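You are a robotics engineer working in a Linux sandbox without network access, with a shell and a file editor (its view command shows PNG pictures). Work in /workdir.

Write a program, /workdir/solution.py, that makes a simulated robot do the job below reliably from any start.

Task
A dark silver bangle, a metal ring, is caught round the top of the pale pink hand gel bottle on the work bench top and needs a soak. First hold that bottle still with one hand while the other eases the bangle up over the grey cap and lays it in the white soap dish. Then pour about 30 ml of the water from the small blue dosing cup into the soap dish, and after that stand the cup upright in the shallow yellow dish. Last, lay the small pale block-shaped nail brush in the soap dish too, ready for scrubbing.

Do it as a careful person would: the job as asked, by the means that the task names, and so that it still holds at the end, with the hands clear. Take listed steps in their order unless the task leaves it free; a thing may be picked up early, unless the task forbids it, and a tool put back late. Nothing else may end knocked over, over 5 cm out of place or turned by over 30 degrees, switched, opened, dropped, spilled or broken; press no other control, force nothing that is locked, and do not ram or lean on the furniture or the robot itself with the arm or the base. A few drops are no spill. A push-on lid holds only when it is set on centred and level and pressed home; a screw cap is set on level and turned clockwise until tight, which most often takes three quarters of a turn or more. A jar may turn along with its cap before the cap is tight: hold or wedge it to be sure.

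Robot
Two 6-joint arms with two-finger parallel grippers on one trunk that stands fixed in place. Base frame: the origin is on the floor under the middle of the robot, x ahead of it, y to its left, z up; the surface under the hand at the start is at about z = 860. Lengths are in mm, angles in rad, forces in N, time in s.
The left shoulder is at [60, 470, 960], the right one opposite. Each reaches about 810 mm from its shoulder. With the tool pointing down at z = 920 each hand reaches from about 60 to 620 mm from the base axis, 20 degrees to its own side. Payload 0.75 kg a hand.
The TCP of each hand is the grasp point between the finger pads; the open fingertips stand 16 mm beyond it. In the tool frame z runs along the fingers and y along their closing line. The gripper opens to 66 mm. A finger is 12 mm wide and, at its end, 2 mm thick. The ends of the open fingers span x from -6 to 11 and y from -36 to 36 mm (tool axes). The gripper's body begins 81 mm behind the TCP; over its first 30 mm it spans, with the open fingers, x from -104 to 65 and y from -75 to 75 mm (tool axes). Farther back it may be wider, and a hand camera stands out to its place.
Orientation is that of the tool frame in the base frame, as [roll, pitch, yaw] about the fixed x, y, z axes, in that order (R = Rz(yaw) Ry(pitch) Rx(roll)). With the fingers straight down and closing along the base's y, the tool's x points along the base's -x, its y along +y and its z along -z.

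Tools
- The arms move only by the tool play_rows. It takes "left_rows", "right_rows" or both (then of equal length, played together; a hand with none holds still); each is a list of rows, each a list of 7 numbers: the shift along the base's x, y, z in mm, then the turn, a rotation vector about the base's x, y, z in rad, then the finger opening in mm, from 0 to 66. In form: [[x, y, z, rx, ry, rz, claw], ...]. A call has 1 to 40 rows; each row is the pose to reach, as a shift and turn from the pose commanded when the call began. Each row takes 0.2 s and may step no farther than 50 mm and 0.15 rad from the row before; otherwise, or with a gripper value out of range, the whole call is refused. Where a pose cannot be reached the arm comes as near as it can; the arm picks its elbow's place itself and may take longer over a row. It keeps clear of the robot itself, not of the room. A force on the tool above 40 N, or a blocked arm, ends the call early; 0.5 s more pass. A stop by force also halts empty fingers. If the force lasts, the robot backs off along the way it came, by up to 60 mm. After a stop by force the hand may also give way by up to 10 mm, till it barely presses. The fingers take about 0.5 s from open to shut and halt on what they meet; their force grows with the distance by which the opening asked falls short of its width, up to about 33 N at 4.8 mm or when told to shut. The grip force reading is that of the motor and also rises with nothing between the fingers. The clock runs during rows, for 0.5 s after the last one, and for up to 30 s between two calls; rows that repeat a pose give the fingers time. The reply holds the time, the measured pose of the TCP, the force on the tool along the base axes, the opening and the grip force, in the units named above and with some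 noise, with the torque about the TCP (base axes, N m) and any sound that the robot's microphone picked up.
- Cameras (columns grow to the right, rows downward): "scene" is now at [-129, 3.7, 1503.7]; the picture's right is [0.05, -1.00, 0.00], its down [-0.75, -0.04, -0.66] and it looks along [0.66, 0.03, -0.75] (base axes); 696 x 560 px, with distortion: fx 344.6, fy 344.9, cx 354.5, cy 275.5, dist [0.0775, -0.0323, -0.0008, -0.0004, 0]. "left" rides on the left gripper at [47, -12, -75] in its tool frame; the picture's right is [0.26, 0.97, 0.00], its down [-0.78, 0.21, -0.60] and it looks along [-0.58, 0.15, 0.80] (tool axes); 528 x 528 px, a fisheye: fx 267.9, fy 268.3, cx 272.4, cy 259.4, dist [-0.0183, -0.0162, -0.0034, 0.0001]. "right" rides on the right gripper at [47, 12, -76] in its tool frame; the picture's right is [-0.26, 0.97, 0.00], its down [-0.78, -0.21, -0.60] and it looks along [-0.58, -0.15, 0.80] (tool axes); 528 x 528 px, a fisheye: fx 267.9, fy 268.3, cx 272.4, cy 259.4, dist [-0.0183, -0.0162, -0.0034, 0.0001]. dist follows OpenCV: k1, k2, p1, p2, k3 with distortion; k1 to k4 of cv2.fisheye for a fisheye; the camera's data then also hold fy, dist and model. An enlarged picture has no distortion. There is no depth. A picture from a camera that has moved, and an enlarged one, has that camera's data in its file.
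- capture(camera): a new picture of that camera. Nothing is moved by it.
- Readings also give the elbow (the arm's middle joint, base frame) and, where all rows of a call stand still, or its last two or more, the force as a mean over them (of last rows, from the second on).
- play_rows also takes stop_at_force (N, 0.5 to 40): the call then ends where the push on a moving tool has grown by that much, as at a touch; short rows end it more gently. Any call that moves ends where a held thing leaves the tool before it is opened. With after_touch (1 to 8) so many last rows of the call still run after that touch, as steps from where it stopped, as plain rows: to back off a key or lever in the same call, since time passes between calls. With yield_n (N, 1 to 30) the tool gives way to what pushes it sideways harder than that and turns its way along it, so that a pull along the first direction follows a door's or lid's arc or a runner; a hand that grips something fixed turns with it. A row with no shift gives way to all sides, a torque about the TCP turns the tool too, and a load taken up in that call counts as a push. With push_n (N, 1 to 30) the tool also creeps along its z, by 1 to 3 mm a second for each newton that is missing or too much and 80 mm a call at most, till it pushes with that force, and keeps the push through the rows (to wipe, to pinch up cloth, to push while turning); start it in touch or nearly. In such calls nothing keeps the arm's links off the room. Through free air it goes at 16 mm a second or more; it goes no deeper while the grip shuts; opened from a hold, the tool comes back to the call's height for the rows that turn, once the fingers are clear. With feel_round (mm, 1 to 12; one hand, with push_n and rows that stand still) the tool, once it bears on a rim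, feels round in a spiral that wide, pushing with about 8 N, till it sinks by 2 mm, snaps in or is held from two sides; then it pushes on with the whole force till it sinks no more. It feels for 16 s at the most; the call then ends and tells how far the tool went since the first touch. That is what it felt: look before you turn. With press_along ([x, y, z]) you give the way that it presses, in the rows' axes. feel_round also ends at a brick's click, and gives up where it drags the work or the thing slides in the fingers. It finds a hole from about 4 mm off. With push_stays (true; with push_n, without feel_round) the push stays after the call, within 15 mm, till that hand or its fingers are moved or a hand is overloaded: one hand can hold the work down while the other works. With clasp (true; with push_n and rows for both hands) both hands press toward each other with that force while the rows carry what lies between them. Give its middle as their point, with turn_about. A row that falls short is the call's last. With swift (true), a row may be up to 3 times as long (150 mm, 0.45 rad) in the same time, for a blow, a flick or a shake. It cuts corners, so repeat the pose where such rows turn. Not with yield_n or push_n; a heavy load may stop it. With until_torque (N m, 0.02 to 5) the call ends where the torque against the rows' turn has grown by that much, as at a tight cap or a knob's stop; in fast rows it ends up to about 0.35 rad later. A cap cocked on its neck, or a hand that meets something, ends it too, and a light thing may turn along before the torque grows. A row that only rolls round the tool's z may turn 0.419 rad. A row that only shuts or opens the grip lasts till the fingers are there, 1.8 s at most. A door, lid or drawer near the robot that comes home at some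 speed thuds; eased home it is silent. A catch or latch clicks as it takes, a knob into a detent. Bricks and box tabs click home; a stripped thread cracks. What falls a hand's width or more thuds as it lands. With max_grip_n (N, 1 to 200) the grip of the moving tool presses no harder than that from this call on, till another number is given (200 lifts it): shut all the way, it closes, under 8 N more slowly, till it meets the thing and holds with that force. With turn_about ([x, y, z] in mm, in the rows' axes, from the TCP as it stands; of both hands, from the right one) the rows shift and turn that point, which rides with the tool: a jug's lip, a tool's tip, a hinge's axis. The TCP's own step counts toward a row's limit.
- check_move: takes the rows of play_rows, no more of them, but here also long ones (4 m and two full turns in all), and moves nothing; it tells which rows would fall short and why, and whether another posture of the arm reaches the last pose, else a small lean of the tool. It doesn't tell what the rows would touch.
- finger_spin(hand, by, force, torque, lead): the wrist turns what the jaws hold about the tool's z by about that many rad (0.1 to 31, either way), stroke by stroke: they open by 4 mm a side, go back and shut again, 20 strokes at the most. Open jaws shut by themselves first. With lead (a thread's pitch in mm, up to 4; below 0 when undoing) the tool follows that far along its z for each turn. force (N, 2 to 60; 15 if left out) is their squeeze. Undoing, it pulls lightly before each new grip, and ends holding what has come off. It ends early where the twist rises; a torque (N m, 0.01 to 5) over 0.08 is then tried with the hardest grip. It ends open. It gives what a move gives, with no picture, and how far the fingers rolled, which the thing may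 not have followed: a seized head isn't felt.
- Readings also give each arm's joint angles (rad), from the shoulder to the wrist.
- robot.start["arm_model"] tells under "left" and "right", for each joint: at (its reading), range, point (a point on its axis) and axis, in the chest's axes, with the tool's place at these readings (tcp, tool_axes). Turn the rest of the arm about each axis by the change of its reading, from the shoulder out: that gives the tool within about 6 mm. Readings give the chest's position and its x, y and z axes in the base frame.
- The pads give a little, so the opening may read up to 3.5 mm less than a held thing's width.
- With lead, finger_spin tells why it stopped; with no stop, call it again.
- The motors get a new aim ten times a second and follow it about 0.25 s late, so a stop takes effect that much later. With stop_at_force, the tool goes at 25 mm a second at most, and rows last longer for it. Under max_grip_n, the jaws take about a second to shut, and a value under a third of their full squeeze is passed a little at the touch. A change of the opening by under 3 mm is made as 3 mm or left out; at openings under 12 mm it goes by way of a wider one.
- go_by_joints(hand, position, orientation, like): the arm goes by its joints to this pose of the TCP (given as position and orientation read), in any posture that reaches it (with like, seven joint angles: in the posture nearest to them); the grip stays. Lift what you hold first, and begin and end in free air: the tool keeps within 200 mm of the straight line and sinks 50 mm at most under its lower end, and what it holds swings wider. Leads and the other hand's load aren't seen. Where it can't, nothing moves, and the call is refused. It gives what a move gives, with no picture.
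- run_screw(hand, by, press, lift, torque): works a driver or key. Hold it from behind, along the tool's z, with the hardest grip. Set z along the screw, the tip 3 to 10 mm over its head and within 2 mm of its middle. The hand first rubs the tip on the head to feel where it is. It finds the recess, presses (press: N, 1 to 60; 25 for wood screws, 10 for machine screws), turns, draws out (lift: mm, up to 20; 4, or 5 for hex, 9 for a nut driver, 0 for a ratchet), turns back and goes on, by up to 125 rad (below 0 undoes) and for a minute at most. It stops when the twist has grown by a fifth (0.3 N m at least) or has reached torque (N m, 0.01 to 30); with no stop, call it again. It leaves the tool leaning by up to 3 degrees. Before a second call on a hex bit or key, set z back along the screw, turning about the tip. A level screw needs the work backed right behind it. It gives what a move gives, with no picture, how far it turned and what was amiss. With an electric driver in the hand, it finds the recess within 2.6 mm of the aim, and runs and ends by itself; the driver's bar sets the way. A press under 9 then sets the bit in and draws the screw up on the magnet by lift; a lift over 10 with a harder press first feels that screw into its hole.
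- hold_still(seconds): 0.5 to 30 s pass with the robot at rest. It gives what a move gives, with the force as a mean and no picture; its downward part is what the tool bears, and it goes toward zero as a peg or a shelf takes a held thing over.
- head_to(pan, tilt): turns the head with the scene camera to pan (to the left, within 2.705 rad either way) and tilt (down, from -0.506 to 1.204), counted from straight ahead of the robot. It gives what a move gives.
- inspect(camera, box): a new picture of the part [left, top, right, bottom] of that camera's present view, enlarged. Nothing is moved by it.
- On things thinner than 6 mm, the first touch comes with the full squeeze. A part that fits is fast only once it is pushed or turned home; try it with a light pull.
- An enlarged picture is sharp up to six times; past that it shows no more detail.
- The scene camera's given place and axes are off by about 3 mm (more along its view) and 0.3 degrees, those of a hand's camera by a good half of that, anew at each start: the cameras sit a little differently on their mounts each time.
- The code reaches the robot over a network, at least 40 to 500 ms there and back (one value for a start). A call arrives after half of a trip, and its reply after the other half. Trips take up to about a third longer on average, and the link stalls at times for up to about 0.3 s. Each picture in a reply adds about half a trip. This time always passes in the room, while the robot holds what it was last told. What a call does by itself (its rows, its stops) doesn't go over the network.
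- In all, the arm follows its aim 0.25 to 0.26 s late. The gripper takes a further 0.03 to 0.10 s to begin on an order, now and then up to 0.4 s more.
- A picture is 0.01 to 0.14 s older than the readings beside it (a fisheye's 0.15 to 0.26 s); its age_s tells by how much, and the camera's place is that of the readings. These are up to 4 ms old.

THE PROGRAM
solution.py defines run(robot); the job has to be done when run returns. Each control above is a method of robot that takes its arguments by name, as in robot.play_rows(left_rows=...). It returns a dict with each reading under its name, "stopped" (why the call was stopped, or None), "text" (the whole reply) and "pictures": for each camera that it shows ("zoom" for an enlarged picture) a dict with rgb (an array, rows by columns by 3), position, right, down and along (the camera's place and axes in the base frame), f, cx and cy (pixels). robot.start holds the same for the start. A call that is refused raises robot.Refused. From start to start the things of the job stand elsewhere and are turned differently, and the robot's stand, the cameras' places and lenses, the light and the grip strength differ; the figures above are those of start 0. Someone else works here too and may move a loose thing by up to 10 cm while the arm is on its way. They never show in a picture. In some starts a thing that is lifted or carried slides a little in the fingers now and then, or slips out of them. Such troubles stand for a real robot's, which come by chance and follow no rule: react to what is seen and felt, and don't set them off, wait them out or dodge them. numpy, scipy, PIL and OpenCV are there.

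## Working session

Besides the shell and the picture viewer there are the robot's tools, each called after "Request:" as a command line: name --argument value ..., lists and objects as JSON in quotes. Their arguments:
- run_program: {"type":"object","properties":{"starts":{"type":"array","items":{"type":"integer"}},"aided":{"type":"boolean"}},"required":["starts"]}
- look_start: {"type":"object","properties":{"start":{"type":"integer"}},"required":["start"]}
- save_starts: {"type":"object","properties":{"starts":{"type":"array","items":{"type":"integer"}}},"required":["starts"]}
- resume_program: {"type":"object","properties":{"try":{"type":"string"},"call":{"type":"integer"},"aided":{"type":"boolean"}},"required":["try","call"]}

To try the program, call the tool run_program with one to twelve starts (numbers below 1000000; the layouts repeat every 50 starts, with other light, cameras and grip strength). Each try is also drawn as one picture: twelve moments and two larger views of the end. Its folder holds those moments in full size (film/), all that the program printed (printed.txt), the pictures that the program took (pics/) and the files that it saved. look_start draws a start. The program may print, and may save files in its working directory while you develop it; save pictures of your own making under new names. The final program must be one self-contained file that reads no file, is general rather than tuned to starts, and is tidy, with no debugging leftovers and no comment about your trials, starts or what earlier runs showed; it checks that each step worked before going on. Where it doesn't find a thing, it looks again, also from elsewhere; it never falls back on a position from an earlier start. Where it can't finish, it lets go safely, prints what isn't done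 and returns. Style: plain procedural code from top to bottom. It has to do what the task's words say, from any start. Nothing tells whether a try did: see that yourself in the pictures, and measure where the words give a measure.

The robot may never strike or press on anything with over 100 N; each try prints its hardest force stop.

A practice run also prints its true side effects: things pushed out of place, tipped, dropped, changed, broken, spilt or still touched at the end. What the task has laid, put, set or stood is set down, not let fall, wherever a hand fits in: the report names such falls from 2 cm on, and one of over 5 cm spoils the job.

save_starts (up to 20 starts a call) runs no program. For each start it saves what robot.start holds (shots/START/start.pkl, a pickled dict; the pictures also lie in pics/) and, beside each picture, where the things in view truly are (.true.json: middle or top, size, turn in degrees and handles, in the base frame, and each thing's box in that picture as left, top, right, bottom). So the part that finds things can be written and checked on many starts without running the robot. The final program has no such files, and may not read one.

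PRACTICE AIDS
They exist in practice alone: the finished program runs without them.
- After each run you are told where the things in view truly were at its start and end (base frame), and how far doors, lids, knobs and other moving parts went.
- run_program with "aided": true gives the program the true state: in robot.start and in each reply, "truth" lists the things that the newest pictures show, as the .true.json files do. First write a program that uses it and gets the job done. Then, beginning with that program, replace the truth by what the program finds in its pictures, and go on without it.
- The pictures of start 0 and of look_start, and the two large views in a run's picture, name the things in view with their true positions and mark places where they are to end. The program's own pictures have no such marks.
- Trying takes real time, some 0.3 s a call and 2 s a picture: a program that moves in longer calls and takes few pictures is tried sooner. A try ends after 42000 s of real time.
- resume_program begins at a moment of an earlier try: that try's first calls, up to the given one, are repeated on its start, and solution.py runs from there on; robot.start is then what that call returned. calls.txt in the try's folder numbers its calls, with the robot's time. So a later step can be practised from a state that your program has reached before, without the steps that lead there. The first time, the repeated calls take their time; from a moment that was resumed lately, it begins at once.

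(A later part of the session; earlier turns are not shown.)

Request:
run_program --starts '[474,454,463,334,457,455,472,491,489]' --aided true

```text
start 474: the program ran to its end; ended at 346 s after 145 calls; force stops 0; side effects: none; picture: runs/025_start474/film.png
truly, at the start (base frame, mm): hand gel bottle middle [490.0, -100.0, 926.0], turned 90.0 degrees; silver bangle middle [490.0, -100.0, 955.0], turned 90.0 degrees; soap dish top [490.0, 70.0, 865.0], turned 90.0 degrees; dosing cup middle [512.0, 305.0, 888.0], turned -170.0 degrees; soap dish middle [490.0, 70.0, 883.0], turned 90.0 degrees; coin dish top [410.0, 283.0, 863.0], turned 105.0 degrees; nail brush middle [384.0, 81.0, 866.0], turned 116.0 degrees; hand gel bottle cap middle [490.0, -100.0, 988.0], turned 90.0 degrees; coin dish middle [410.0, 283.0, 870.0], turned 105.0 degrees; rechargeable battery middle [600.0, -120.0, 885.0], turned 90.0 degrees; rechargeable battery middle [620.0, -70.0, 885.0], turned 90.0 degrees; measuring jug middle [650.0, 150.0, 932.0], turned -170.0 degrees; folded glasses middle [610.0, 340.0, 881.0], turned -98.0 degrees; rechargeable battery middle [600.0, -220.0, 885.0], turned 90.0 degrees; rechargeable battery middle [620.0, -170.0, 885.0], turned 90.0 degrees
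truly, at the end (base frame, mm): hand gel bottle middle [494.0, -101.0, 927.0], turned 89.0 degrees; silver bangle middle [490.0, 69.0, 872.0], turned 82.0 degrees; soap dish top [490.0, 70.0, 865.0], turned 90.0 degrees; dosing cup middle [411.0, 280.0, 892.0], turned -170.0 degrees; soap dish middle [490.0, 70.0, 883.0], turned 90.0 degrees; coin dish top [410.0, 283.0, 863.0], turned 105.0 degrees; nail brush middle [489.0, 73.0, 877.0], turned 121.0 degrees; coin dish middle [410.0, 283.0, 870.0], turned 105.0 degrees; refill pot middle [630.0, -510.0, 900.0], turned 90.0 degrees; travel pot middle [610.0, -595.0, 892.0], turned 90.0 degrees; alarm test button middle [653.0, -362.0, 937.0], slid to -0.0 (shut 0.0, open 3.0); folded glasses middle [610.0, 340.0, 881.0], turned -98.0 degrees; alarm battery cover middle [707.0, -439.0, 965.0], turned to 165.0 degrees (shut 0.0, open 165.0); carbon monoxide alarm middle [651.0, -381.0, 899.0], turned -100.0 degrees
truly, parts that move: alarm battery cover turns from 0 (shut) to 165 (open) degrees: 165 at the start, 165 to 165 on the way, 165 at the end; alarm test button slides from 0 (shut) to 3 (open) mm: -0 at the start, -0 to -0 on the way, -0 at the end; dental drawer slides from 0 (shut) to 350 (open) mm: 0 at the start, 0 to 0 on the way, 0 at the end; tester contact slides from 0 (shut) to 2 (open) mm: -0 at the start, -0 to -0 on the way, -0 at the end; ultrasonic start button slides from 0 (shut) to 3 (open) mm: -0 at the start, -0 to -0 on the way, -0 at the end; pegs drawer slides from 0 (shut) to 350 (open) mm: 0 at the start, 0 to 0 on the way, 0 at the end; ultrasonic cleaner lid turns from 0 (shut) to 105 (open) degrees: -0 at the start, -0 to -0 on the way, -0 at the end
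0 INJECT ('none',)
249 Setback: the left hand does not see the brush where it was
282 Setback: the left hand does not see the brush where it was
340 Done, with 28 ml poured.

start 454: the program ran to its end; ended at 312 s after 132 calls; force stops 0; side effects: none; picture: runs/025_start454/film.png
truly, at the start (base frame, mm): hand gel bottle middle [440.0, -200.0, 926.0], turned 90.0 degrees; silver bangle middle [440.0, -200.0, 955.0], turned 90.0 degrees; soap dish top [440.0, -30.0, 865.0], turned 90.0 degrees; dosing cup middle [469.0, 185.0, 888.0], turned 66.0 degrees; soap dish middle [440.0, -30.0, 883.0], turned 90.0 degrees; coin dish top [307.0, 199.0, 863.0], turned 36.0 degrees; nail brush middle [309.0, -47.0, 866.0], turned 28.0 degrees; hand gel bottle cap middle [440.0, -200.0, 988.0], turned 90.0 degrees; coin dish middle [307.0, 199.0, 870.0], turned 36.0 degrees; measuring jug middle [600.0, 50.0, 932.0], turned -170.0 degrees; folded glasses middle [560.0, 240.0, 881.0], turned -98.0 degrees; rechargeable battery middle [550.0, -220.0, 885.0], turned 90.0 degrees; rechargeable battery middle [570.0, -170.0, 885.0], turned 90.0 degrees; rechargeable battery middle [570.0, -270.0, 885.0], turned 90.0 degrees; rechargeable battery middle [550.0, -320.0, 885.0], turned 90.0 degrees
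truly, at the end (base frame, mm): hand gel bottle middle [443.0, -199.0, 927.0], turned 90.0 degrees; silver bangle middle [440.0, -30.0, 872.0], turned 110.0 degrees; soap dish top [440.0, -30.0, 865.0], turned 90.0 degrees; dosing cup middle [306.0, 200.0, 892.0], turned 43.0 degrees; soap dish middle [440.0, -30.0, 883.0], turned 90.0 degrees; coin dish top [307.0, 199.0, 863.0], turned 36.0 degrees; nail brush middle [438.0, -31.0, 883.0], turned 48.0 degrees; hand gel bottle cap middle [443.0, -199.0, 989.0], turned 90.0 degrees; alarm test button middle [603.0, -462.0, 937.0], slid to -0.0 (shut 0.0, open 3.0); coin dish middle [307.0, 199.0, 870.0], turned 36.0 degrees; rechargeable battery middle [570.0, -370.0, 885.0], turned 90.0 degrees; carbon monoxide alarm middle [601.0, -481.0, 899.0], turned -100.0 degrees; rechargeable battery middle [550.0, -320.0, 885.0], turned 90.0 degrees; refill pot middle [580.0, -610.0, 900.0], turned 90.0 degrees; alarm battery cover middle [657.0, -539.0, 965.0], turned to 165.0 degrees (shut 0.0, open 165.0); folded glasses middle [560.0, 240.0, 881.0], turned -98.0 degrees
truly, parts that move: alarm test button slides from 0 (shut) to 3 (open) mm: -0 at the start, -0 to -0 on the way, -0 at the end; alarm battery cover turns from 0 (shut) to 165 (open) degrees: 165 at the start, 165 to 165 on the way, 165 at the end; dental drawer slides from 0 (shut) to 350 (open) mm: 0 at the start, 0 to 0 on the way, 0 at the end; ultrasonic start button slides from 0 (shut) to 3 (open) mm: -0 at the start, -0 to -0 on the way, -0 at the end; pegs drawer slides from 0 (shut) to 350 (open) mm: 0 at the start, 0 to 0 on the way, 0 at the end; ultrasonic cleaner lid turns from 0 (shut) to 105 (open) degrees: -0 at the start, -0 to -0 on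 the way, -0 at the end
0 INJECT ('none',)
232 Setback: the right hand does not see the brush where it was
306 Done, with 29 ml poured.

start 463: the program ran to its end; ended at 263 s after 118 calls; force stops 0; side effects: none; picture: runs/025_start463/film.png
truly, at the start (base frame, mm): hand gel bottle middle [490.0, -200.0, 926.0], turned 90.0 degrees; silver bangle middle [490.0, -200.0, 955.0], turned 90.0 degrees; soap dish top [488.0, -82.0, 865.0], turned -91.0 degrees; dosing cup middle [462.0, 237.0, 888.0], turned 122.0 degrees; soap dish middle [488.0, -82.0, 883.0], turned -91.0 degrees; coin dish top [332.0, -12.0, 863.0], turned 176.0 degrees; nail brush middle [369.0, -109.0, 866.0], turned 134.0 degrees; hand gel bottle cap middle [490.0, -200.0, 988.0], turned 90.0 degrees; coin dish middle [332.0, -12.0, 870.0], turned 176.0 degrees; rechargeable battery middle [600.0, -220.0, 885.0], turned 90.0 degrees; rechargeable battery middle [620.0, -170.0, 885.0], turned 90.0 degrees; rechargeable battery middle [620.0, -270.0, 885.0], turned 90.0 degrees; rechargeable battery middle [600.0, -320.0, 885.0], turned 90.0 degrees; measuring jug middle [650.0, 50.0, 932.0], turned -170.0 degrees; folded glasses middle [610.0, 240.0, 881.0], turned -98.0 degrees; rechargeable battery middle [620.0, -370.0, 885.0], turned 90.0 degrees
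truly, at the end (base frame, mm): hand gel bottle middle [493.0, -199.0, 927.0], turned 90.0 degrees; silver bangle middle [487.0, -83.0, 872.0], turned 87.0 degrees; soap dish top [488.0, -82.0, 865.0], turned -91.0 degrees; dosing cup middle [332.0, -12.0, 892.0], turned 91.0 degrees; soap dish middle [488.0, -82.0, 883.0], turned -91.0 degrees; coin dish top [332.0, -12.0, 863.0], turned 176.0 degrees; nail brush middle [488.0, -85.0, 881.0], turned 117.0 degrees; hand gel bottle cap middle [493.0, -199.0, 989.0], turned 90.0 degrees; alarm test button middle [653.0, -462.0, 937.0], slid to -0.0 (shut 0.0, open 3.0); rechargeable battery middle [620.0, -370.0, 885.0], turned 90.0 degrees; rechargeable battery middle [600.0, -320.0, 885.0], turned 90.0 degrees; carbon monoxide alarm middle [652.0, -480.0, 899.0], turned -100.0 degrees; refill pot middle [630.0, -610.0, 900.0], turned 90.0 degrees
truly, parts that move: alarm test button slides from 0 (shut) to 3 (open) mm: -0 at the start, -0 to -0 on the way, -0 at the end; dental drawer slides from 0 (shut) to 350 (open) mm: 0 at the start, 0 to 0 on the way, 0 at the end; ultrasonic start button slides from 0 (shut) to 3 (open) mm: -0 at the start, -0 to -0 on the way, -0 at the end; pegs drawer slides from 0 (shut) to 350 (open) mm: 0 at the start, 0 to 0 on the way, 0 at the end; ultrasonic cleaner lid turns from 0 (shut) to 105 (open) degrees: -0 at the start, -0 to -0 on the way, -0 at the end
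0 INJECT ('none',)
261 Done, with 31 ml poured.

start 334: the program ran to its end; ended at 262 s after 115 calls; force stops 0; side effects: none; picture: runs/025_start334/film.png
truly, at the start (base frame, mm): hand gel bottle middle [390.0, -150.0, 926.0], turned 90.0 degrees; silver bangle middle [390.0, -150.0, 955.0], turned 90.0 degrees; soap dish top [390.0, 20.0, 865.0], turned 90.0 degrees; dosing cup middle [300.0, 55.0, 888.0], turned 5.0 degrees; soap dish middle [390.0, 20.0, 883.0], turned 90.0 degrees; coin dish top [273.0, 179.0, 863.0], turned -45.0 degrees; nail brush middle [272.0, -31.0, 866.0], turned 48.0 degrees; hand gel bottle cap middle [390.0, -150.0, 988.0], turned 90.0 degrees; coin dish middle [273.0, 179.0, 870.0], turned -45.0 degrees; rechargeable battery middle [500.0, -170.0, 885.0], turned 90.0 degrees; rechargeable battery middle [520.0, -120.0, 885.0], turned 90.0 degrees; rechargeable battery middle [520.0, -220.0, 885.0], turned 90.0 degrees; rechargeable battery middle [500.0, -270.0, 885.0], turned 90.0 degrees; rechargeable battery middle [520.0, -320.0, 885.0], turned 90.0 degrees; measuring jug middle [550.0, 100.0, 932.0], turned -170.0 degrees; folded glasses middle [510.0, 290.0, 881.0], turned -98.0 degrees
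truly, at the end (base frame, mm): hand gel bottle middle [392.0, -149.0, 927.0], turned 90.0 degrees; silver bangle middle [390.0, 19.0, 872.0], turned 47.0 degrees; soap dish top [389.0, 21.0, 865.0], turned 90.0 degrees; dosing cup middle [273.0, 179.0, 892.0], turned -48.0 degrees; soap dish middle [389.0, 21.0, 883.0], turned 90.0 degrees; coin dish top [273.0, 179.0, 863.0], turned -45.0 degrees; nail brush middle [392.0, 22.0, 877.0], turned 68.0 degrees; alarm test button middle [553.0, -412.0, 937.0], slid to -0.0 (shut 0.0, open 3.0); refill pot middle [530.0, -560.0, 900.0], turned 90.0 degrees; alarm battery cover middle [607.0, -488.0, 965.0], turned to 165.0 degrees (shut 0.0, open 165.0); carbon monoxide alarm middle [552.0, -430.0, 899.0], turned -100.0 degrees; travel pot middle [510.0, -645.0, 892.0], turned 90.0 degrees; hand gel bottle cap middle [392.0, -149.0, 989.0], turned 90.0 degrees; rechargeable battery middle [520.0, -320.0, 885.0], turned 90.0 degrees; folded glasses middle [510.0, 290.0, 881.0], turned -98.0 degrees; rechargeable battery middle [500.0, -270.0, 885.0], turned 90.0 degrees
truly, parts that move: alarm test button slides from 0 (shut) to 3 (open) mm: -0 at the start, -0 to -0 on the way, -0 at the end; alarm battery cover turns from 0 (shut) to 165 (open) degrees: 165 at the start, 165 to 165 on the way, 165 at the end; dental drawer slides from 0 (shut) to 350 (open) mm: 0 at the start, 0 to 0 on the way, 0 at the end; alarm battery contact slides from 0 (shut) to 2 (open) mm: -0 at the start, -0 to -0 on the way, -0 at the end
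0 INJECT ('none',)
259 Done, with 30 ml poured.

start 457: the program ran to its end; ended at 182 s after 71 calls; force stops 0; side effects: none; picture: runs/025_start457/film.png
truly, at the start (base frame, mm): hand gel bottle middle [440.0, -150.0, 926.0], turned 90.0 degrees; silver bangle middle [440.0, -150.0, 955.0], turned 90.0 degrees; soap dish top [440.0, 20.0, 865.0], turned 90.0 degrees; dosing cup middle [428.0, 256.0, 888.0], turned 141.0 degrees; soap dish middle [440.0, 20.0, 883.0], turned 90.0 degrees; coin dish top [306.0, 191.0, 863.0], turned 18.0 degrees; nail brush middle [279.0, -91.0, 866.0], turned 156.0 degrees; hand gel bottle cap middle [440.0, -150.0, 988.0], turned 90.0 degrees; coin dish middle [306.0, 191.0, 870.0], turned 18.0 degrees; rechargeable battery middle [570.0, -120.0, 885.0], turned 90.0 degrees; measuring jug middle [600.0, 100.0, 932.0], turned -170.0 degrees; rechargeable battery middle [570.0, -220.0, 885.0], turned 90.0 degrees; rechargeable battery middle [550.0, -270.0, 885.0], turned 90.0 degrees; folded glasses middle [560.0, 290.0, 881.0], turned -98.0 degrees; rechargeable battery middle [570.0, -320.0, 885.0], turned 90.0 degrees
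truly, at the end (base frame, mm): hand gel bottle middle [441.0, -149.0, 927.0], turned 90.0 degrees; silver bangle middle [355.0, -63.0, 865.0], turned 86.0 degrees; soap dish top [440.0, 20.0, 865.0], turned 90.0 degrees; dosing cup middle [428.0, 256.0, 888.0], turned 141.0 degrees; soap dish middle [440.0, 20.0, 883.0], turned 90.0 degrees; coin dish top [306.0, 191.0, 863.0], turned 18.0 degrees; nail brush middle [279.0, -91.0, 866.0], turned 156.0 degrees; alarm test button middle [603.0, -412.0, 937.0], slid to -0.0 (shut 0.0, open 3.0); refill pot middle [580.0, -560.0, 900.0], turned 90.0 degrees; coin dish middle [306.0, 191.0, 870.0], turned 18.0 degrees; hand gel bottle cap middle [441.0, -149.0, 989.0], turned 90.0 degrees; carbon monoxide alarm middle [601.0, -431.0, 899.0], turned -100.0 degrees; alarm battery cover middle [657.0, -489.0, 965.0], turned to 165.0 degrees (shut 0.0, open 165.0); travel pot middle [560.0, -645.0, 892.0], turned 90.0 degrees; folded glasses middle [560.0, 290.0, 881.0], turned -98.0 degrees; rechargeable battery middle [570.0, -320.0, 885.0], turned 90.0 degrees
truly, parts that move: alarm test button slides from 0 (shut) to 3 (open) mm: -0 at the start, -0 to -0 on the way, -0 at the end; alarm battery cover turns from 0 (shut) to 165 (open) degrees: 165 at the start, 165 to 165 on the way, 165 at the end; tester probe arm turns from 0 (shut) to 105 (open) degrees: 100 at the start, 100 to 100 on the way, 100 at the end; dental drawer slides from 0 (shut) to 350 (open) mm: 0 at the start, 0 to 0 on the way, 0 at the end
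0 INJECT ('stuck', 'bangle')
73 Setback: injected
91 Setback: injected
111 Setback: injected
131 Setback: injected
150 Setback: injected
182 Not done: laying the bangle in the soap dish; pouring the water; standing the cup in the yellow dish; laying the brush in the soap dish

start 455: the program ran to its end; ended at 275 s after 122 calls; force stops 0; side effects: none; picture: runs/025_start455/film.png
truly, at the start (base frame, mm): hand gel bottle middle [440.0, -150.0, 926.0], turned 90.0 degrees; silver bangle middle [440.0, -150.0, 955.0], turned 90.0 degrees; soap dish top [360.0, 39.0, 865.0], turned -158.0 degrees; dosing cup middle [456.0, 210.0, 888.0], turned 76.0 degrees; soap dish middle [360.0, 39.0, 883.0], turned -158.0 degrees; coin dish top [341.0, 206.0, 863.0], turned 34.0 degrees; nail brush middle [348.0, -109.0, 866.0], turned 83.0 degrees; hand gel bottle cap middle [440.0, -150.0, 988.0], turned 90.0 degrees; coin dish middle [341.0, 206.0, 870.0], turned 34.0 degrees; folded glasses middle [560.0, 290.0, 881.0], turned -98.0 degrees; measuring jug middle [600.0, 100.0, 932.0], turned -170.0 degrees; rechargeable battery middle [570.0, -120.0, 885.0], turned 90.0 degrees; rechargeable battery middle [570.0, -220.0, 885.0], turned 90.0 degrees; rechargeable battery middle [550.0, -270.0, 885.0], turned 90.0 degrees; gum shield middle [663.0, 206.0, 867.0], turned 110.0 degrees; rechargeable battery middle [570.0, -320.0, 885.0], turned 90.0 degrees
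truly, at the end (base frame, mm): hand gel bottle middle [442.0, -149.0, 927.0], turned 90.0 degrees; silver bangle middle [361.0, 41.0, 872.0], turned 153.0 degrees; soap dish top [360.0, 39.0, 865.0], turned -158.0 degrees; dosing cup middle [342.0, 205.0, 892.0], turned 126.0 degrees; soap dish middle [360.0, 39.0, 883.0], turned -158.0 degrees; coin dish top [342.0, 204.0, 863.0], turned 33.0 degrees; nail brush middle [358.0, 40.0, 883.0], turned 79.0 degrees; alarm test button middle [603.0, -412.0, 937.0], slid to -0.0 (shut 0.0, open 3.0); refill pot middle [580.0, -560.0, 900.0], turned 90.0 degrees; hand gel bottle cap middle [442.0, -149.0, 989.0], turned 90.0 degrees; carbon monoxide alarm middle [601.0, -431.0, 899.0], turned -100.0 degrees; alarm battery cover middle [657.0, -489.0, 965.0], turned to 165.0 degrees (shut 0.0, open 165.0); travel pot middle [560.0, -645.0, 892.0], turned 90.0 degrees; coin dish middle [342.0, 204.0, 870.0], turned 33.0 degrees; rechargeable battery middle [570.0, -320.0, 885.0], turned 90.0 degrees; rechargeable battery middle [550.0, -270.0, 885.0], turned 90.0 degrees
truly, parts that move: alarm test button slides from 0 (shut) to 3 (open) mm: -0 at the start, -0 to -0 on the way, -0 at the end; alarm battery cover turns from 0 (shut) to 165 (open) degrees: 165 at the start, 165 to 165 on the way, 165 at the end; tester probe arm turns from 0 (shut) to 105 (open) degrees: 100 at the start, 100 to 100 on the way, 100 at the end; dental drawer slides from 0 (shut) to 350 (open) mm: 0 at the start, 0 to 0 on the way, 0 at the end; ultrasonic start button slides from 0 (shut) to 3 (open) mm: -0 at the start, -0 to -0 on the way, -0 at the end; pegs drawer slides from 0 (shut) to 350 (open) mm: 0 at the start, 0 to 0 on the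 way, 0 at the end; ultrasonic cleaner lid turns from 0 (shut) to 105 (open) degrees: -0 at the start, -0 to -0 on the way, -0 at the end
0 INJECT ('once', 'cup', 'yellow dish')
191 Setback: injected once
272 Done, with 30 ml poured.

start 472: the program ran to its end; ended at 265 s after 125 calls; force stops 0; side effects: none; picture: runs/025_start472/film.png
truly, at the start (base frame, mm): hand gel bottle middle [440.0, -100.0, 926.0], turned 90.0 degrees; silver bangle middle [440.0, -100.0, 955.0], turned 90.0 degrees; soap dish top [440.0, 70.0, 865.0], turned 90.0 degrees; dosing cup middle [406.0, 274.0, 888.0], turned -76.0 degrees; soap dish middle [440.0, 70.0, 883.0], turned 90.0 degrees; coin dish top [307.0, 193.0, 863.0], turned -72.0 degrees; nail brush middle [281.0, 36.0, 866.0], turned 64.0 degrees; hand gel bottle cap middle [440.0, -100.0, 988.0], turned 90.0 degrees; coin dish middle [307.0, 193.0, 870.0], turned -72.0 degrees; rechargeable battery middle [570.0, -70.0, 885.0], turned 90.0 degrees; measuring jug middle [600.0, 150.0, 932.0], turned -170.0 degrees; rechargeable battery middle [570.0, -170.0, 885.0], turned 90.0 degrees; rechargeable battery middle [550.0, -220.0, 885.0], turned 90.0 degrees; folded glasses middle [560.0, 340.0, 881.0], turned -98.0 degrees; rechargeable battery middle [570.0, -270.0, 885.0], turned 90.0 degrees
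truly, at the end (base frame, mm): hand gel bottle middle [441.0, -98.0, 927.0], turned 90.0 degrees; silver bangle middle [440.0, 69.0, 872.0], turned 55.0 degrees; soap dish top [440.0, 70.0, 865.0], turned 90.0 degrees; dosing cup middle [308.0, 192.0, 892.0], turned -104.0 degrees; soap dish middle [440.0, 70.0, 883.0], turned 90.0 degrees; coin dish top [307.0, 193.0, 863.0], turned -72.0 degrees; nail brush middle [437.0, 70.0, 883.0], turned 74.0 degrees; refill pot middle [580.0, -510.0, 900.0], turned 90.0 degrees; travel pot middle [560.0, -595.0, 892.0], turned 90.0 degrees; alarm test button middle [603.0, -362.0, 937.0], slid to -0.0 (shut 0.0, open 3.0); folded glasses middle [560.0, 340.0, 881.0], turned -98.0 degrees; alarm battery cover middle [657.0, -438.0, 965.0], turned to 165.0 degrees (shut 0.0, open 165.0); coin dish middle [307.0, 193.0, 870.0], turned -72.0 degrees; carbon monoxide alarm middle [602.0, -380.0, 899.0], turned -100.0 degrees; soda cup middle [570.0, -690.0, 900.0], turned 90.0 degrees; rechargeable battery middle [570.0, -270.0, 885.0], turned 90.0 degrees
truly, parts that move: alarm battery cover turns from 0 (shut) to 165 (open) degrees: 165 at the start, 165 to 165 on the way, 165 at the end; alarm test button slides from 0 (shut) to 3 (open) mm: -0 at the start, -0 to -0 on the way, -0 at the end; tester probe arm turns from 0 (shut) to 105 (open) degrees: 100 at the start, 100 to 100 on the way, 100 at the end; dental drawer slides from 0 (shut) to 350 (open) mm: 0 at the start, 0 to 0 on the way, 0 at the end; ultrasonic start button slides from 0 (shut) to 3 (open) mm: -0 at the start, -0 to -0 on the way, -0 at the end; pegs drawer slides from 0 (shut) to 350 (open) mm: 0 at the start, 0 to 0 on the way, 0 at the end
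0 INJECT ('once', 'cup', 'soap dish')
140 Setback: injected once
263 Done, with 34 ml poured.

start 491: the program ran to its end; ended at 325 s after 147 calls; force stops 0; side effects: none; picture: runs/025_start491/film.png
truly, at the start (base frame, mm): hand gel bottle middle [440.0, -150.0, 926.0], turned 90.0 degrees; silver bangle middle [440.0, -150.0, 955.0], turned 90.0 degrees; soap dish top [433.0, -12.0, 865.0], turned -90.0 degrees; dosing cup middle [447.0, 238.0, 888.0], turned -159.0 degrees; soap dish middle [433.0, -12.0, 883.0], turned -90.0 degrees; coin dish top [315.0, 129.0, 863.0], turned -130.0 degrees; nail brush middle [331.0, -157.0, 866.0], turned -10.0 degrees; hand gel bottle cap middle [440.0, -150.0, 988.0], turned 90.0 degrees; coin dish middle [315.0, 129.0, 870.0], turned -130.0 degrees; rechargeable battery middle [550.0, -170.0, 885.0], turned 90.0 degrees; rechargeable battery middle [550.0, -270.0, 885.0], turned 90.0 degrees; rechargeable battery middle [570.0, -120.0, 885.0], turned 90.0 degrees; rechargeable battery middle [570.0, -220.0, 885.0], turned 90.0 degrees; rechargeable battery middle [570.0, -320.0, 885.0], turned 90.0 degrees; measuring jug middle [600.0, 100.0, 932.0], turned -170.0 degrees; folded glasses middle [560.0, 290.0, 881.0], turned -98.0 degrees
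truly, at the end (base frame, mm): hand gel bottle middle [443.0, -149.0, 927.0], turned 90.0 degrees; soap dish top [433.0, -12.0, 865.0], turned -90.0 degrees; dosing cup middle [314.0, 129.0, 892.0], turned 129.0 degrees; soap dish middle [433.0, -12.0, 883.0], turned -90.0 degrees; coin dish top [315.0, 129.0, 863.0], turned -130.0 degrees; nail brush middle [435.0, -3.0, 882.0], turned -19.0 degrees; alarm test button middle [603.0, -412.0, 937.0], slid to -0.0 (shut 0.0, open 3.0); refill pot middle [580.0, -560.0, 900.0], turned 90.0 degrees; hand gel bottle cap middle [443.0, -149.0, 989.0], turned 90.0 degrees; alarm battery cover middle [657.0, -489.0, 965.0], turned to 165.0 degrees (shut 0.0, open 165.0); carbon monoxide alarm middle [601.0, -431.0, 899.0], turned -100.0 degrees; travel pot middle [560.0, -645.0, 892.0], turned 90.0 degrees; folded glasses middle [560.0, 290.0, 881.0], turned -98.0 degrees; rechargeable battery middle [570.0, -320.0, 885.0], turned 90.0 degrees; rechargeable battery middle [550.0, -270.0, 885.0], turned 90.0 degrees
truly, parts that move: alarm test button slides from 0 (shut) to 3 (open) mm: -0 at the start, -0 to -0 on the way, -0 at the end; alarm battery cover turns from 0 (shut) to 165 (open) degrees: 165 at the start, 165 to 165 on the way, 165 at the end; dental drawer slides from 0 (shut) to 350 (open) mm: 0 at the start, 0 to 0 on the way, 0 at the end; tester contact slides from 0 (shut) to 2 (open) mm: -0 at the start, -0 to -0 on the way, -0 at the end; ultrasonic start button slides from 0 (shut) to 3 (open) mm: -0 at the start, -0 to -0 on the way, -0 at the end; pegs drawer slides from 0 (shut) to 350 (open) mm: 0 at the start, 0 to 0 on the way, 0 at the end; ultrasonic cleaner lid turns from 0 (shut) to 105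 (open) degrees: -0 at the start, -0 to -0 on the way, -0 at the end; tester probe arm turns from 0 (shut) to 105 (open) degrees: 100 at the start, 100 to 100 on the way, 100 at the end
0 INJECT ('once', None, 'bangle')
54 Setback: injected once
250 Setback: the right hand does not see the brush where it was
322 Done, with 34 ml poured.

start 489: the program ran to its end; ended at 276 s after 130 calls; force stops 0; side effects: none; picture: runs/025_start489/film.png
truly, at the start (base frame, mm): hand gel bottle middle [490.0, -150.0, 926.0], turned 90.0 degrees; silver bangle middle [490.0, -150.0, 955.0], turned 90.0 degrees; soap dish top [490.0, 20.0, 865.0], turned 90.0 degrees; dosing cup middle [503.0, 186.0, 888.0], turned -116.0 degrees; soap dish middle [490.0, 20.0, 883.0], turned 90.0 degrees; coin dish top [340.0, 50.0, 863.0], turned -87.0 degrees; nail brush middle [422.0, -114.0, 866.0], turned 40.0 degrees; hand gel bottle cap middle [490.0, -150.0, 988.0], turned 90.0 degrees; coin dish middle [340.0, 50.0, 870.0], turned -87.0 degrees; rechargeable battery middle [600.0, -270.0, 885.0], turned 90.0 degrees; rechargeable battery middle [620.0, -120.0, 885.0], turned 90.0 degrees; rechargeable battery middle [620.0, -220.0, 885.0], turned 90.0 degrees; rechargeable battery middle [620.0, -320.0, 885.0], turned 90.0 degrees; measuring jug middle [650.0, 100.0, 932.0], turned -170.0 degrees
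truly, at the end (base frame, mm): hand gel bottle middle [493.0, -149.0, 927.0], turned 90.0 degrees; silver bangle middle [491.0, 20.0, 872.0], turned 110.0 degrees; soap dish top [490.0, 20.0, 865.0], turned 91.0 degrees; dosing cup middle [339.0, 50.0, 892.0], turned -140.0 degrees; soap dish middle [490.0, 20.0, 883.0], turned 91.0 degrees; coin dish top [340.0, 50.0, 863.0], turned -87.0 degrees; nail brush middle [488.0, 17.0, 876.0], turned 47.0 degrees; hand gel bottle cap middle [493.0, -149.0, 989.0], turned 90.0 degrees; alarm test button middle [653.0, -412.0, 937.0], slid to -0.0 (shut 0.0, open 3.0); refill pot middle [630.0, -560.0, 900.0], turned 90.0 degrees; folded glasses middle [610.0, 290.0, 881.0], turned -98.0 degrees; travel pot middle [610.0, -645.0, 892.0], turned 90.0 degrees
truly, parts that move: alarm test button slides from 0 (shut) to 3 (open) mm: -0 at the start, -0 to -0 on the way, -0 at the end; alarm battery cover turns from 0 (shut) to 165 (open) degrees: 165 at the start, 165 to 165 on the way, 165 at the end; tester contact slides from 0 (shut) to 2 (open) mm: -0 at the start, -0 to -0 on the way, -0 at the end; dental drawer slides from 0 (shut) to 350 (open) mm: 0 at the start, 0 to 0 on the way, 0 at the end; ultrasonic start button slides from 0 (shut) to 3 (open) mm: -0 at the start, -0 to -0 on the way, -0 at the end; pegs drawer slides from 0 (shut) to 350 (open) mm: 0 at the start, 0 to 0 on the way, 0 at the end; ultrasonic cleaner lid turns from 0 (shut) to 105 (open) degrees: -0 at the start, -0 to -0 on the way, -0 at the end
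0 INJECT ('once', None, 'bottle')
30 Setback: injected once
273 Done, with 30 ml poured.
```

```bash
cd /workdir; for d in runs/025_start{474,454,463,334,491}; do echo -n "${d##*start} "; grep "FIT.*take_brush/look\|HOLD.*lay_brush/take_brush " $d/log.txt | sed -E 's/.*match ([0-9.]+) d \[ *([^]]*)\].*search ([0-9]+)/\1 [\2] \3 |/; s/.*HOLD.*matches ([^ ]*) (kept|d \[[^]]*\]).*/H \2/' | tr -s ' ' | tr '\n' ' '; echo; done; for s in 472 491; do echo $s; grep "WATER\|CUPHOLD\|HOLD.* cup\|pour_water/pour \|pouring\|measure_held_water cup" runs/025_start$s/log.txt | cut -c1-170; done
```

```text
474 0.83 [-1.9 3.4 22.3] 29 | 0.33 [-28. 22.7 2.1] 22 | 0.77 [-9. 13.2 35.8] 38 | 0.72 [-9.8 13.9 35.2] 45 | 0.96 [-2.9 6.3 -4.5] 28 | H d [-1.9 -2.4 3.8] 
454 0.95 [-6. -0.3 14.6] 30 | 0.03 [-1.4 3.6 0.9] 23 | 0.94 [-9.8 -2.8 21.5] 39 | 0.98 [-6.1 -3.7 -4.7] 26 | H d [ 0.5 -1.8 1.6] 
463 0.94 [6. -7. 22.] 31 | 0.96 [-0.6 -1.1 -4.1] 23 | H d [1.5 0.5 0.7] 
334 0.92 [0. -2.7 5.9] 31 | 0.95 [1.2 1.6 0.4] 23 | H d [-1.1 1.8 0.7] 
491 0.94 [-1.8 0.7 9.4] 32 | 0.18 [-0.2 -9.4 0.4] 24 | 0.97 [-1. -0.1 7.3] 42 | 0.97 [-0.1 -3.1 -2.1] 27 | H d [-0.6 1.4 1.2] 
472
100.3 #53 WATER 44.0 tilt 0.0
127.4 #63 HOLD 40 pour_water/take_cup cup matches 0.35>0.71 d [-0.2  3.   0.5] rot [1.9 0.2 2.2] w 47.1
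127.4 #63 CUPHOLD h 36.9 lean 51.5
127.4 #63 plan pour_water/pour/pouring l cost 1.6 az -37 lean 44 reach 440
135.9 #66 HOLD 41 pour_water/pour/look cup matches 0.82>0.84 kept w 47.1
140.2 #67 move pour_water/pour l to [421.8  56.7 101.4] miss(tool) [ 3.3  1.4 -1.4] 0.4deg w 47.1 F [ 0.5 -1.6  6.1]
147.8 #73 plan pour_water/pour/pouring l cost 3.7 az -37 lean 44 reach 440
158.8 #75 HOLD 51 pour_water/pour/look cup matches 0.53>0.86 d [-1.5 -0.5 -0.8] rot [ 0.2 -7.8  0.5] w 46.7
163.1 #76 move pour_water/pour l to [421.9  56.8 101.4] miss(tool) [ 4.7  0.4 -0.4] 0.5deg w 46.7 F [ 1.1 -3.   6. ]
163.1 #77 HOLD 53 pour_water/pour/look cup matches 0.77>0.79 kept w 46.7
163.1 #77 CUPHOLD h 35.3 lean 43.7
163.1 #77 plan pour_water/pour/pouring l cost 3.1 az -57 lean 44 reach 437
168.7 #78 move pour_water/pour l to [420.8  57.2  99.7] miss(tool) [-0.3  0.7 -0.5] 1.1deg w 46.7 F [-12.2   9.4  -1.4]
168.7 #79 HOLD 55 pour_water/pour/look cup matches 0.80>0.82 kept w 46.7
174.1 #80 move pour_water/pour l to [420.8  57.2  87.7] miss(tool) [ 1.2  2.4 -0.5] 1.7deg w 46.7 F [-6.5  4.9  0. ]
177.9 #81 move pour_water/pour l to [424.9  63.2  82.6] miss(tool) [-0.6  0.4  0.8] 1.2deg w 46.5 F [-1.7  0.8  1.9]
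183.7 #82 move pour_water/pour l to [429.9  66.8  79. ] miss(tool) [ 0.1 -1.3 -0.2] 1.3deg w 46.5 F [-4.1  3.9  0.1]
183.7 #82 move pour_water/pour l to [429.9  66.8  79. ] miss(tool) [ 0.1 -1.3 -0.2] 1.3deg w 46.5 F [-4.1  3.9  0.1]
189.4 #83 move pour_water/pour l to [420.8  57.2  99.7] miss(tool) [-2.9  0.6 -1.6] 3.3deg w 46.5 F [-0.2  0.7 -7.8]
195.4 #87 FIT 57 pour_water/measure_held_water cup match 0.95 d [ 5.5 -3.4  1.3] rot [1.1 1.  0.8] search 27
195.4 #87 WATER 9.9 tilt 19.4
199.9 #89 HOLD 58 stand_cup/look cup matches 0.13>0.82 d [-4.2 -0.  -2.4] rot [-0.4 -3.4 -0.1] w 45.8
204.3 #91 HOLD 60 stand_cup/look cup matches 0.78>0.80 kept w 45.8
491
133.1 #68 WATER 44.1 tilt 0.0
161.8 #78 HOLD 53 pour_water/take_cup cup matches 0.68>0.77 d [ 0.2 -1.1 -2.1] rot [-1.1 -7.2  0.2] w 46.8
161.8 #78 CUPHOLD h 36.1 lean 43.4
161.8 #78 plan pour_water/pour/pouring l cost 3.5 az -43 lean 43 reach 501
170.8 #81 HOLD 54 pour_water/pour/look cup matches 0.81>0.83 kept w 46.8
175.0 #82 move pour_water/pour l to [424.8 -23.9  99.5] miss(tool) [ 2.7  0.8 -1.5] 0.4deg w 46.8 F [ 1.5 -2.4  6. ]
175.0 #83 HOLD 56 pour_water/pour/look cup matches 0.76>0.79 kept w 46.8
175.0 #83 CUPHOLD h 36.1 lean 43.4
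175.0 #83 plan pour_water/pour/pouring l cost 1.6 az -43 lean 43 reach 501
181.0 #84 move pour_water/pour l to [424.8 -23.9  87.5] miss(tool) [3.4 3.  2.3] 2.4deg w 46.8 F [-11.   18.1  -2.1]
184.8 #85 move pour_water/pour l to [426.3 -17.3  79.8] miss(tool) [ 0.2 -3.7  0.1] 1.1deg w 45.6 F [ 10.9 -18.6  -2.6]
190.6 #86 move pour_water/pour l to [429.7 -11.1  76.8] miss(tool) [ 0.1 -0.1 -0.8] 1.2deg w 45.6 F [ 11.6 -19.   -2.2]
190.6 #86 move pour_water/pour l to [429.7 -11.1  76.8] miss(tool) [ 0.1 -0.1 -0.8] 1.2deg w 45.6 F [ 11.6 -19.   -2.2]
196.3 #87 move pour_water/pour l to [424.8 -23.9  99.5] miss(tool) [-9.4 -1.  -8.8] 2.6deg w 45.6 F [-9.1 16.  -4.7]
203.2 #91 FIT 58 pour_water/measure_held_water cup match 0.91 d [ 2.1  0.3 -2.3] rot [2.5 1.7 2.3] search 27
203.2 #91 WATER 10.6 tilt 18.3
208.8 #93 HOLD 59 stand_cup/look cup matches 0.66>0.84 d [ 0.3  0.4 -2.3] rot [ 0.   2.2 -2. ] w 45.6
213.6 #95 HOLD 61 stand_cup/look cup matches 0.79>0.79 kept w 45.6
```

```bash
cd /workdir; ls; ls src dev; wc -l src/*; cat dev/build.sh
```

```text
dev
pics
runs
shots
solution.py
src
start0
view
dev:
band.py
base.py
body.py
build.sh
clut.py
cmap.py
col.py
ctl.py
cuphold.py
dish.py
ed.py
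err.pkl
err7.py
errdata.py
errfit.py
explore3.py
explore4.py
explore5.py
fit0.py
fits.py
flip.py
inject.py
kin.py
layouts.pkl
layouts_old.pkl
lib.py
log.sh
looks.py
m1.py
m2.py
m3.py
m4.py
m5.py
m6.py
margin.py
margins.py
margins2.py
mock.py
mont.py
noise.py
pol.py
pushes.py
reach.py
refit.py
replay.py
resurvey.py
ringhold.py
scenes.pkl
src_012
src_020
src_021
src_023
summ.py
sysid.py
t1.py
t10.py
t2.py
t3.py
t4.py
t5.py
t6.py
t7.py
t8.py
t9.py
v7.py
wet.py
why.py
z_drop.py
z_inject.py
z_rec.py
z_resume.py
z_watch.py
zooms.py

src:
a_geom.py
b_see.py
c_arm.py
d_plan.py
e_look.py
f_task.py
  148 src/a_geom.py
  293 src/b_see.py
  136 src/c_arm.py
  170 src/d_plan.py
  323 src/e_look.py
  477 src/f_task.py
 1547 total
#!/bin/bash
cd /workdir; cat src/[a-y]_*.py > solution.py; [ "$1" = rec ] && cat dev/z_rec.py >> solution.py; python -m py_compile solution.py && wc -l solution.py; rm -rf __pycache__
```

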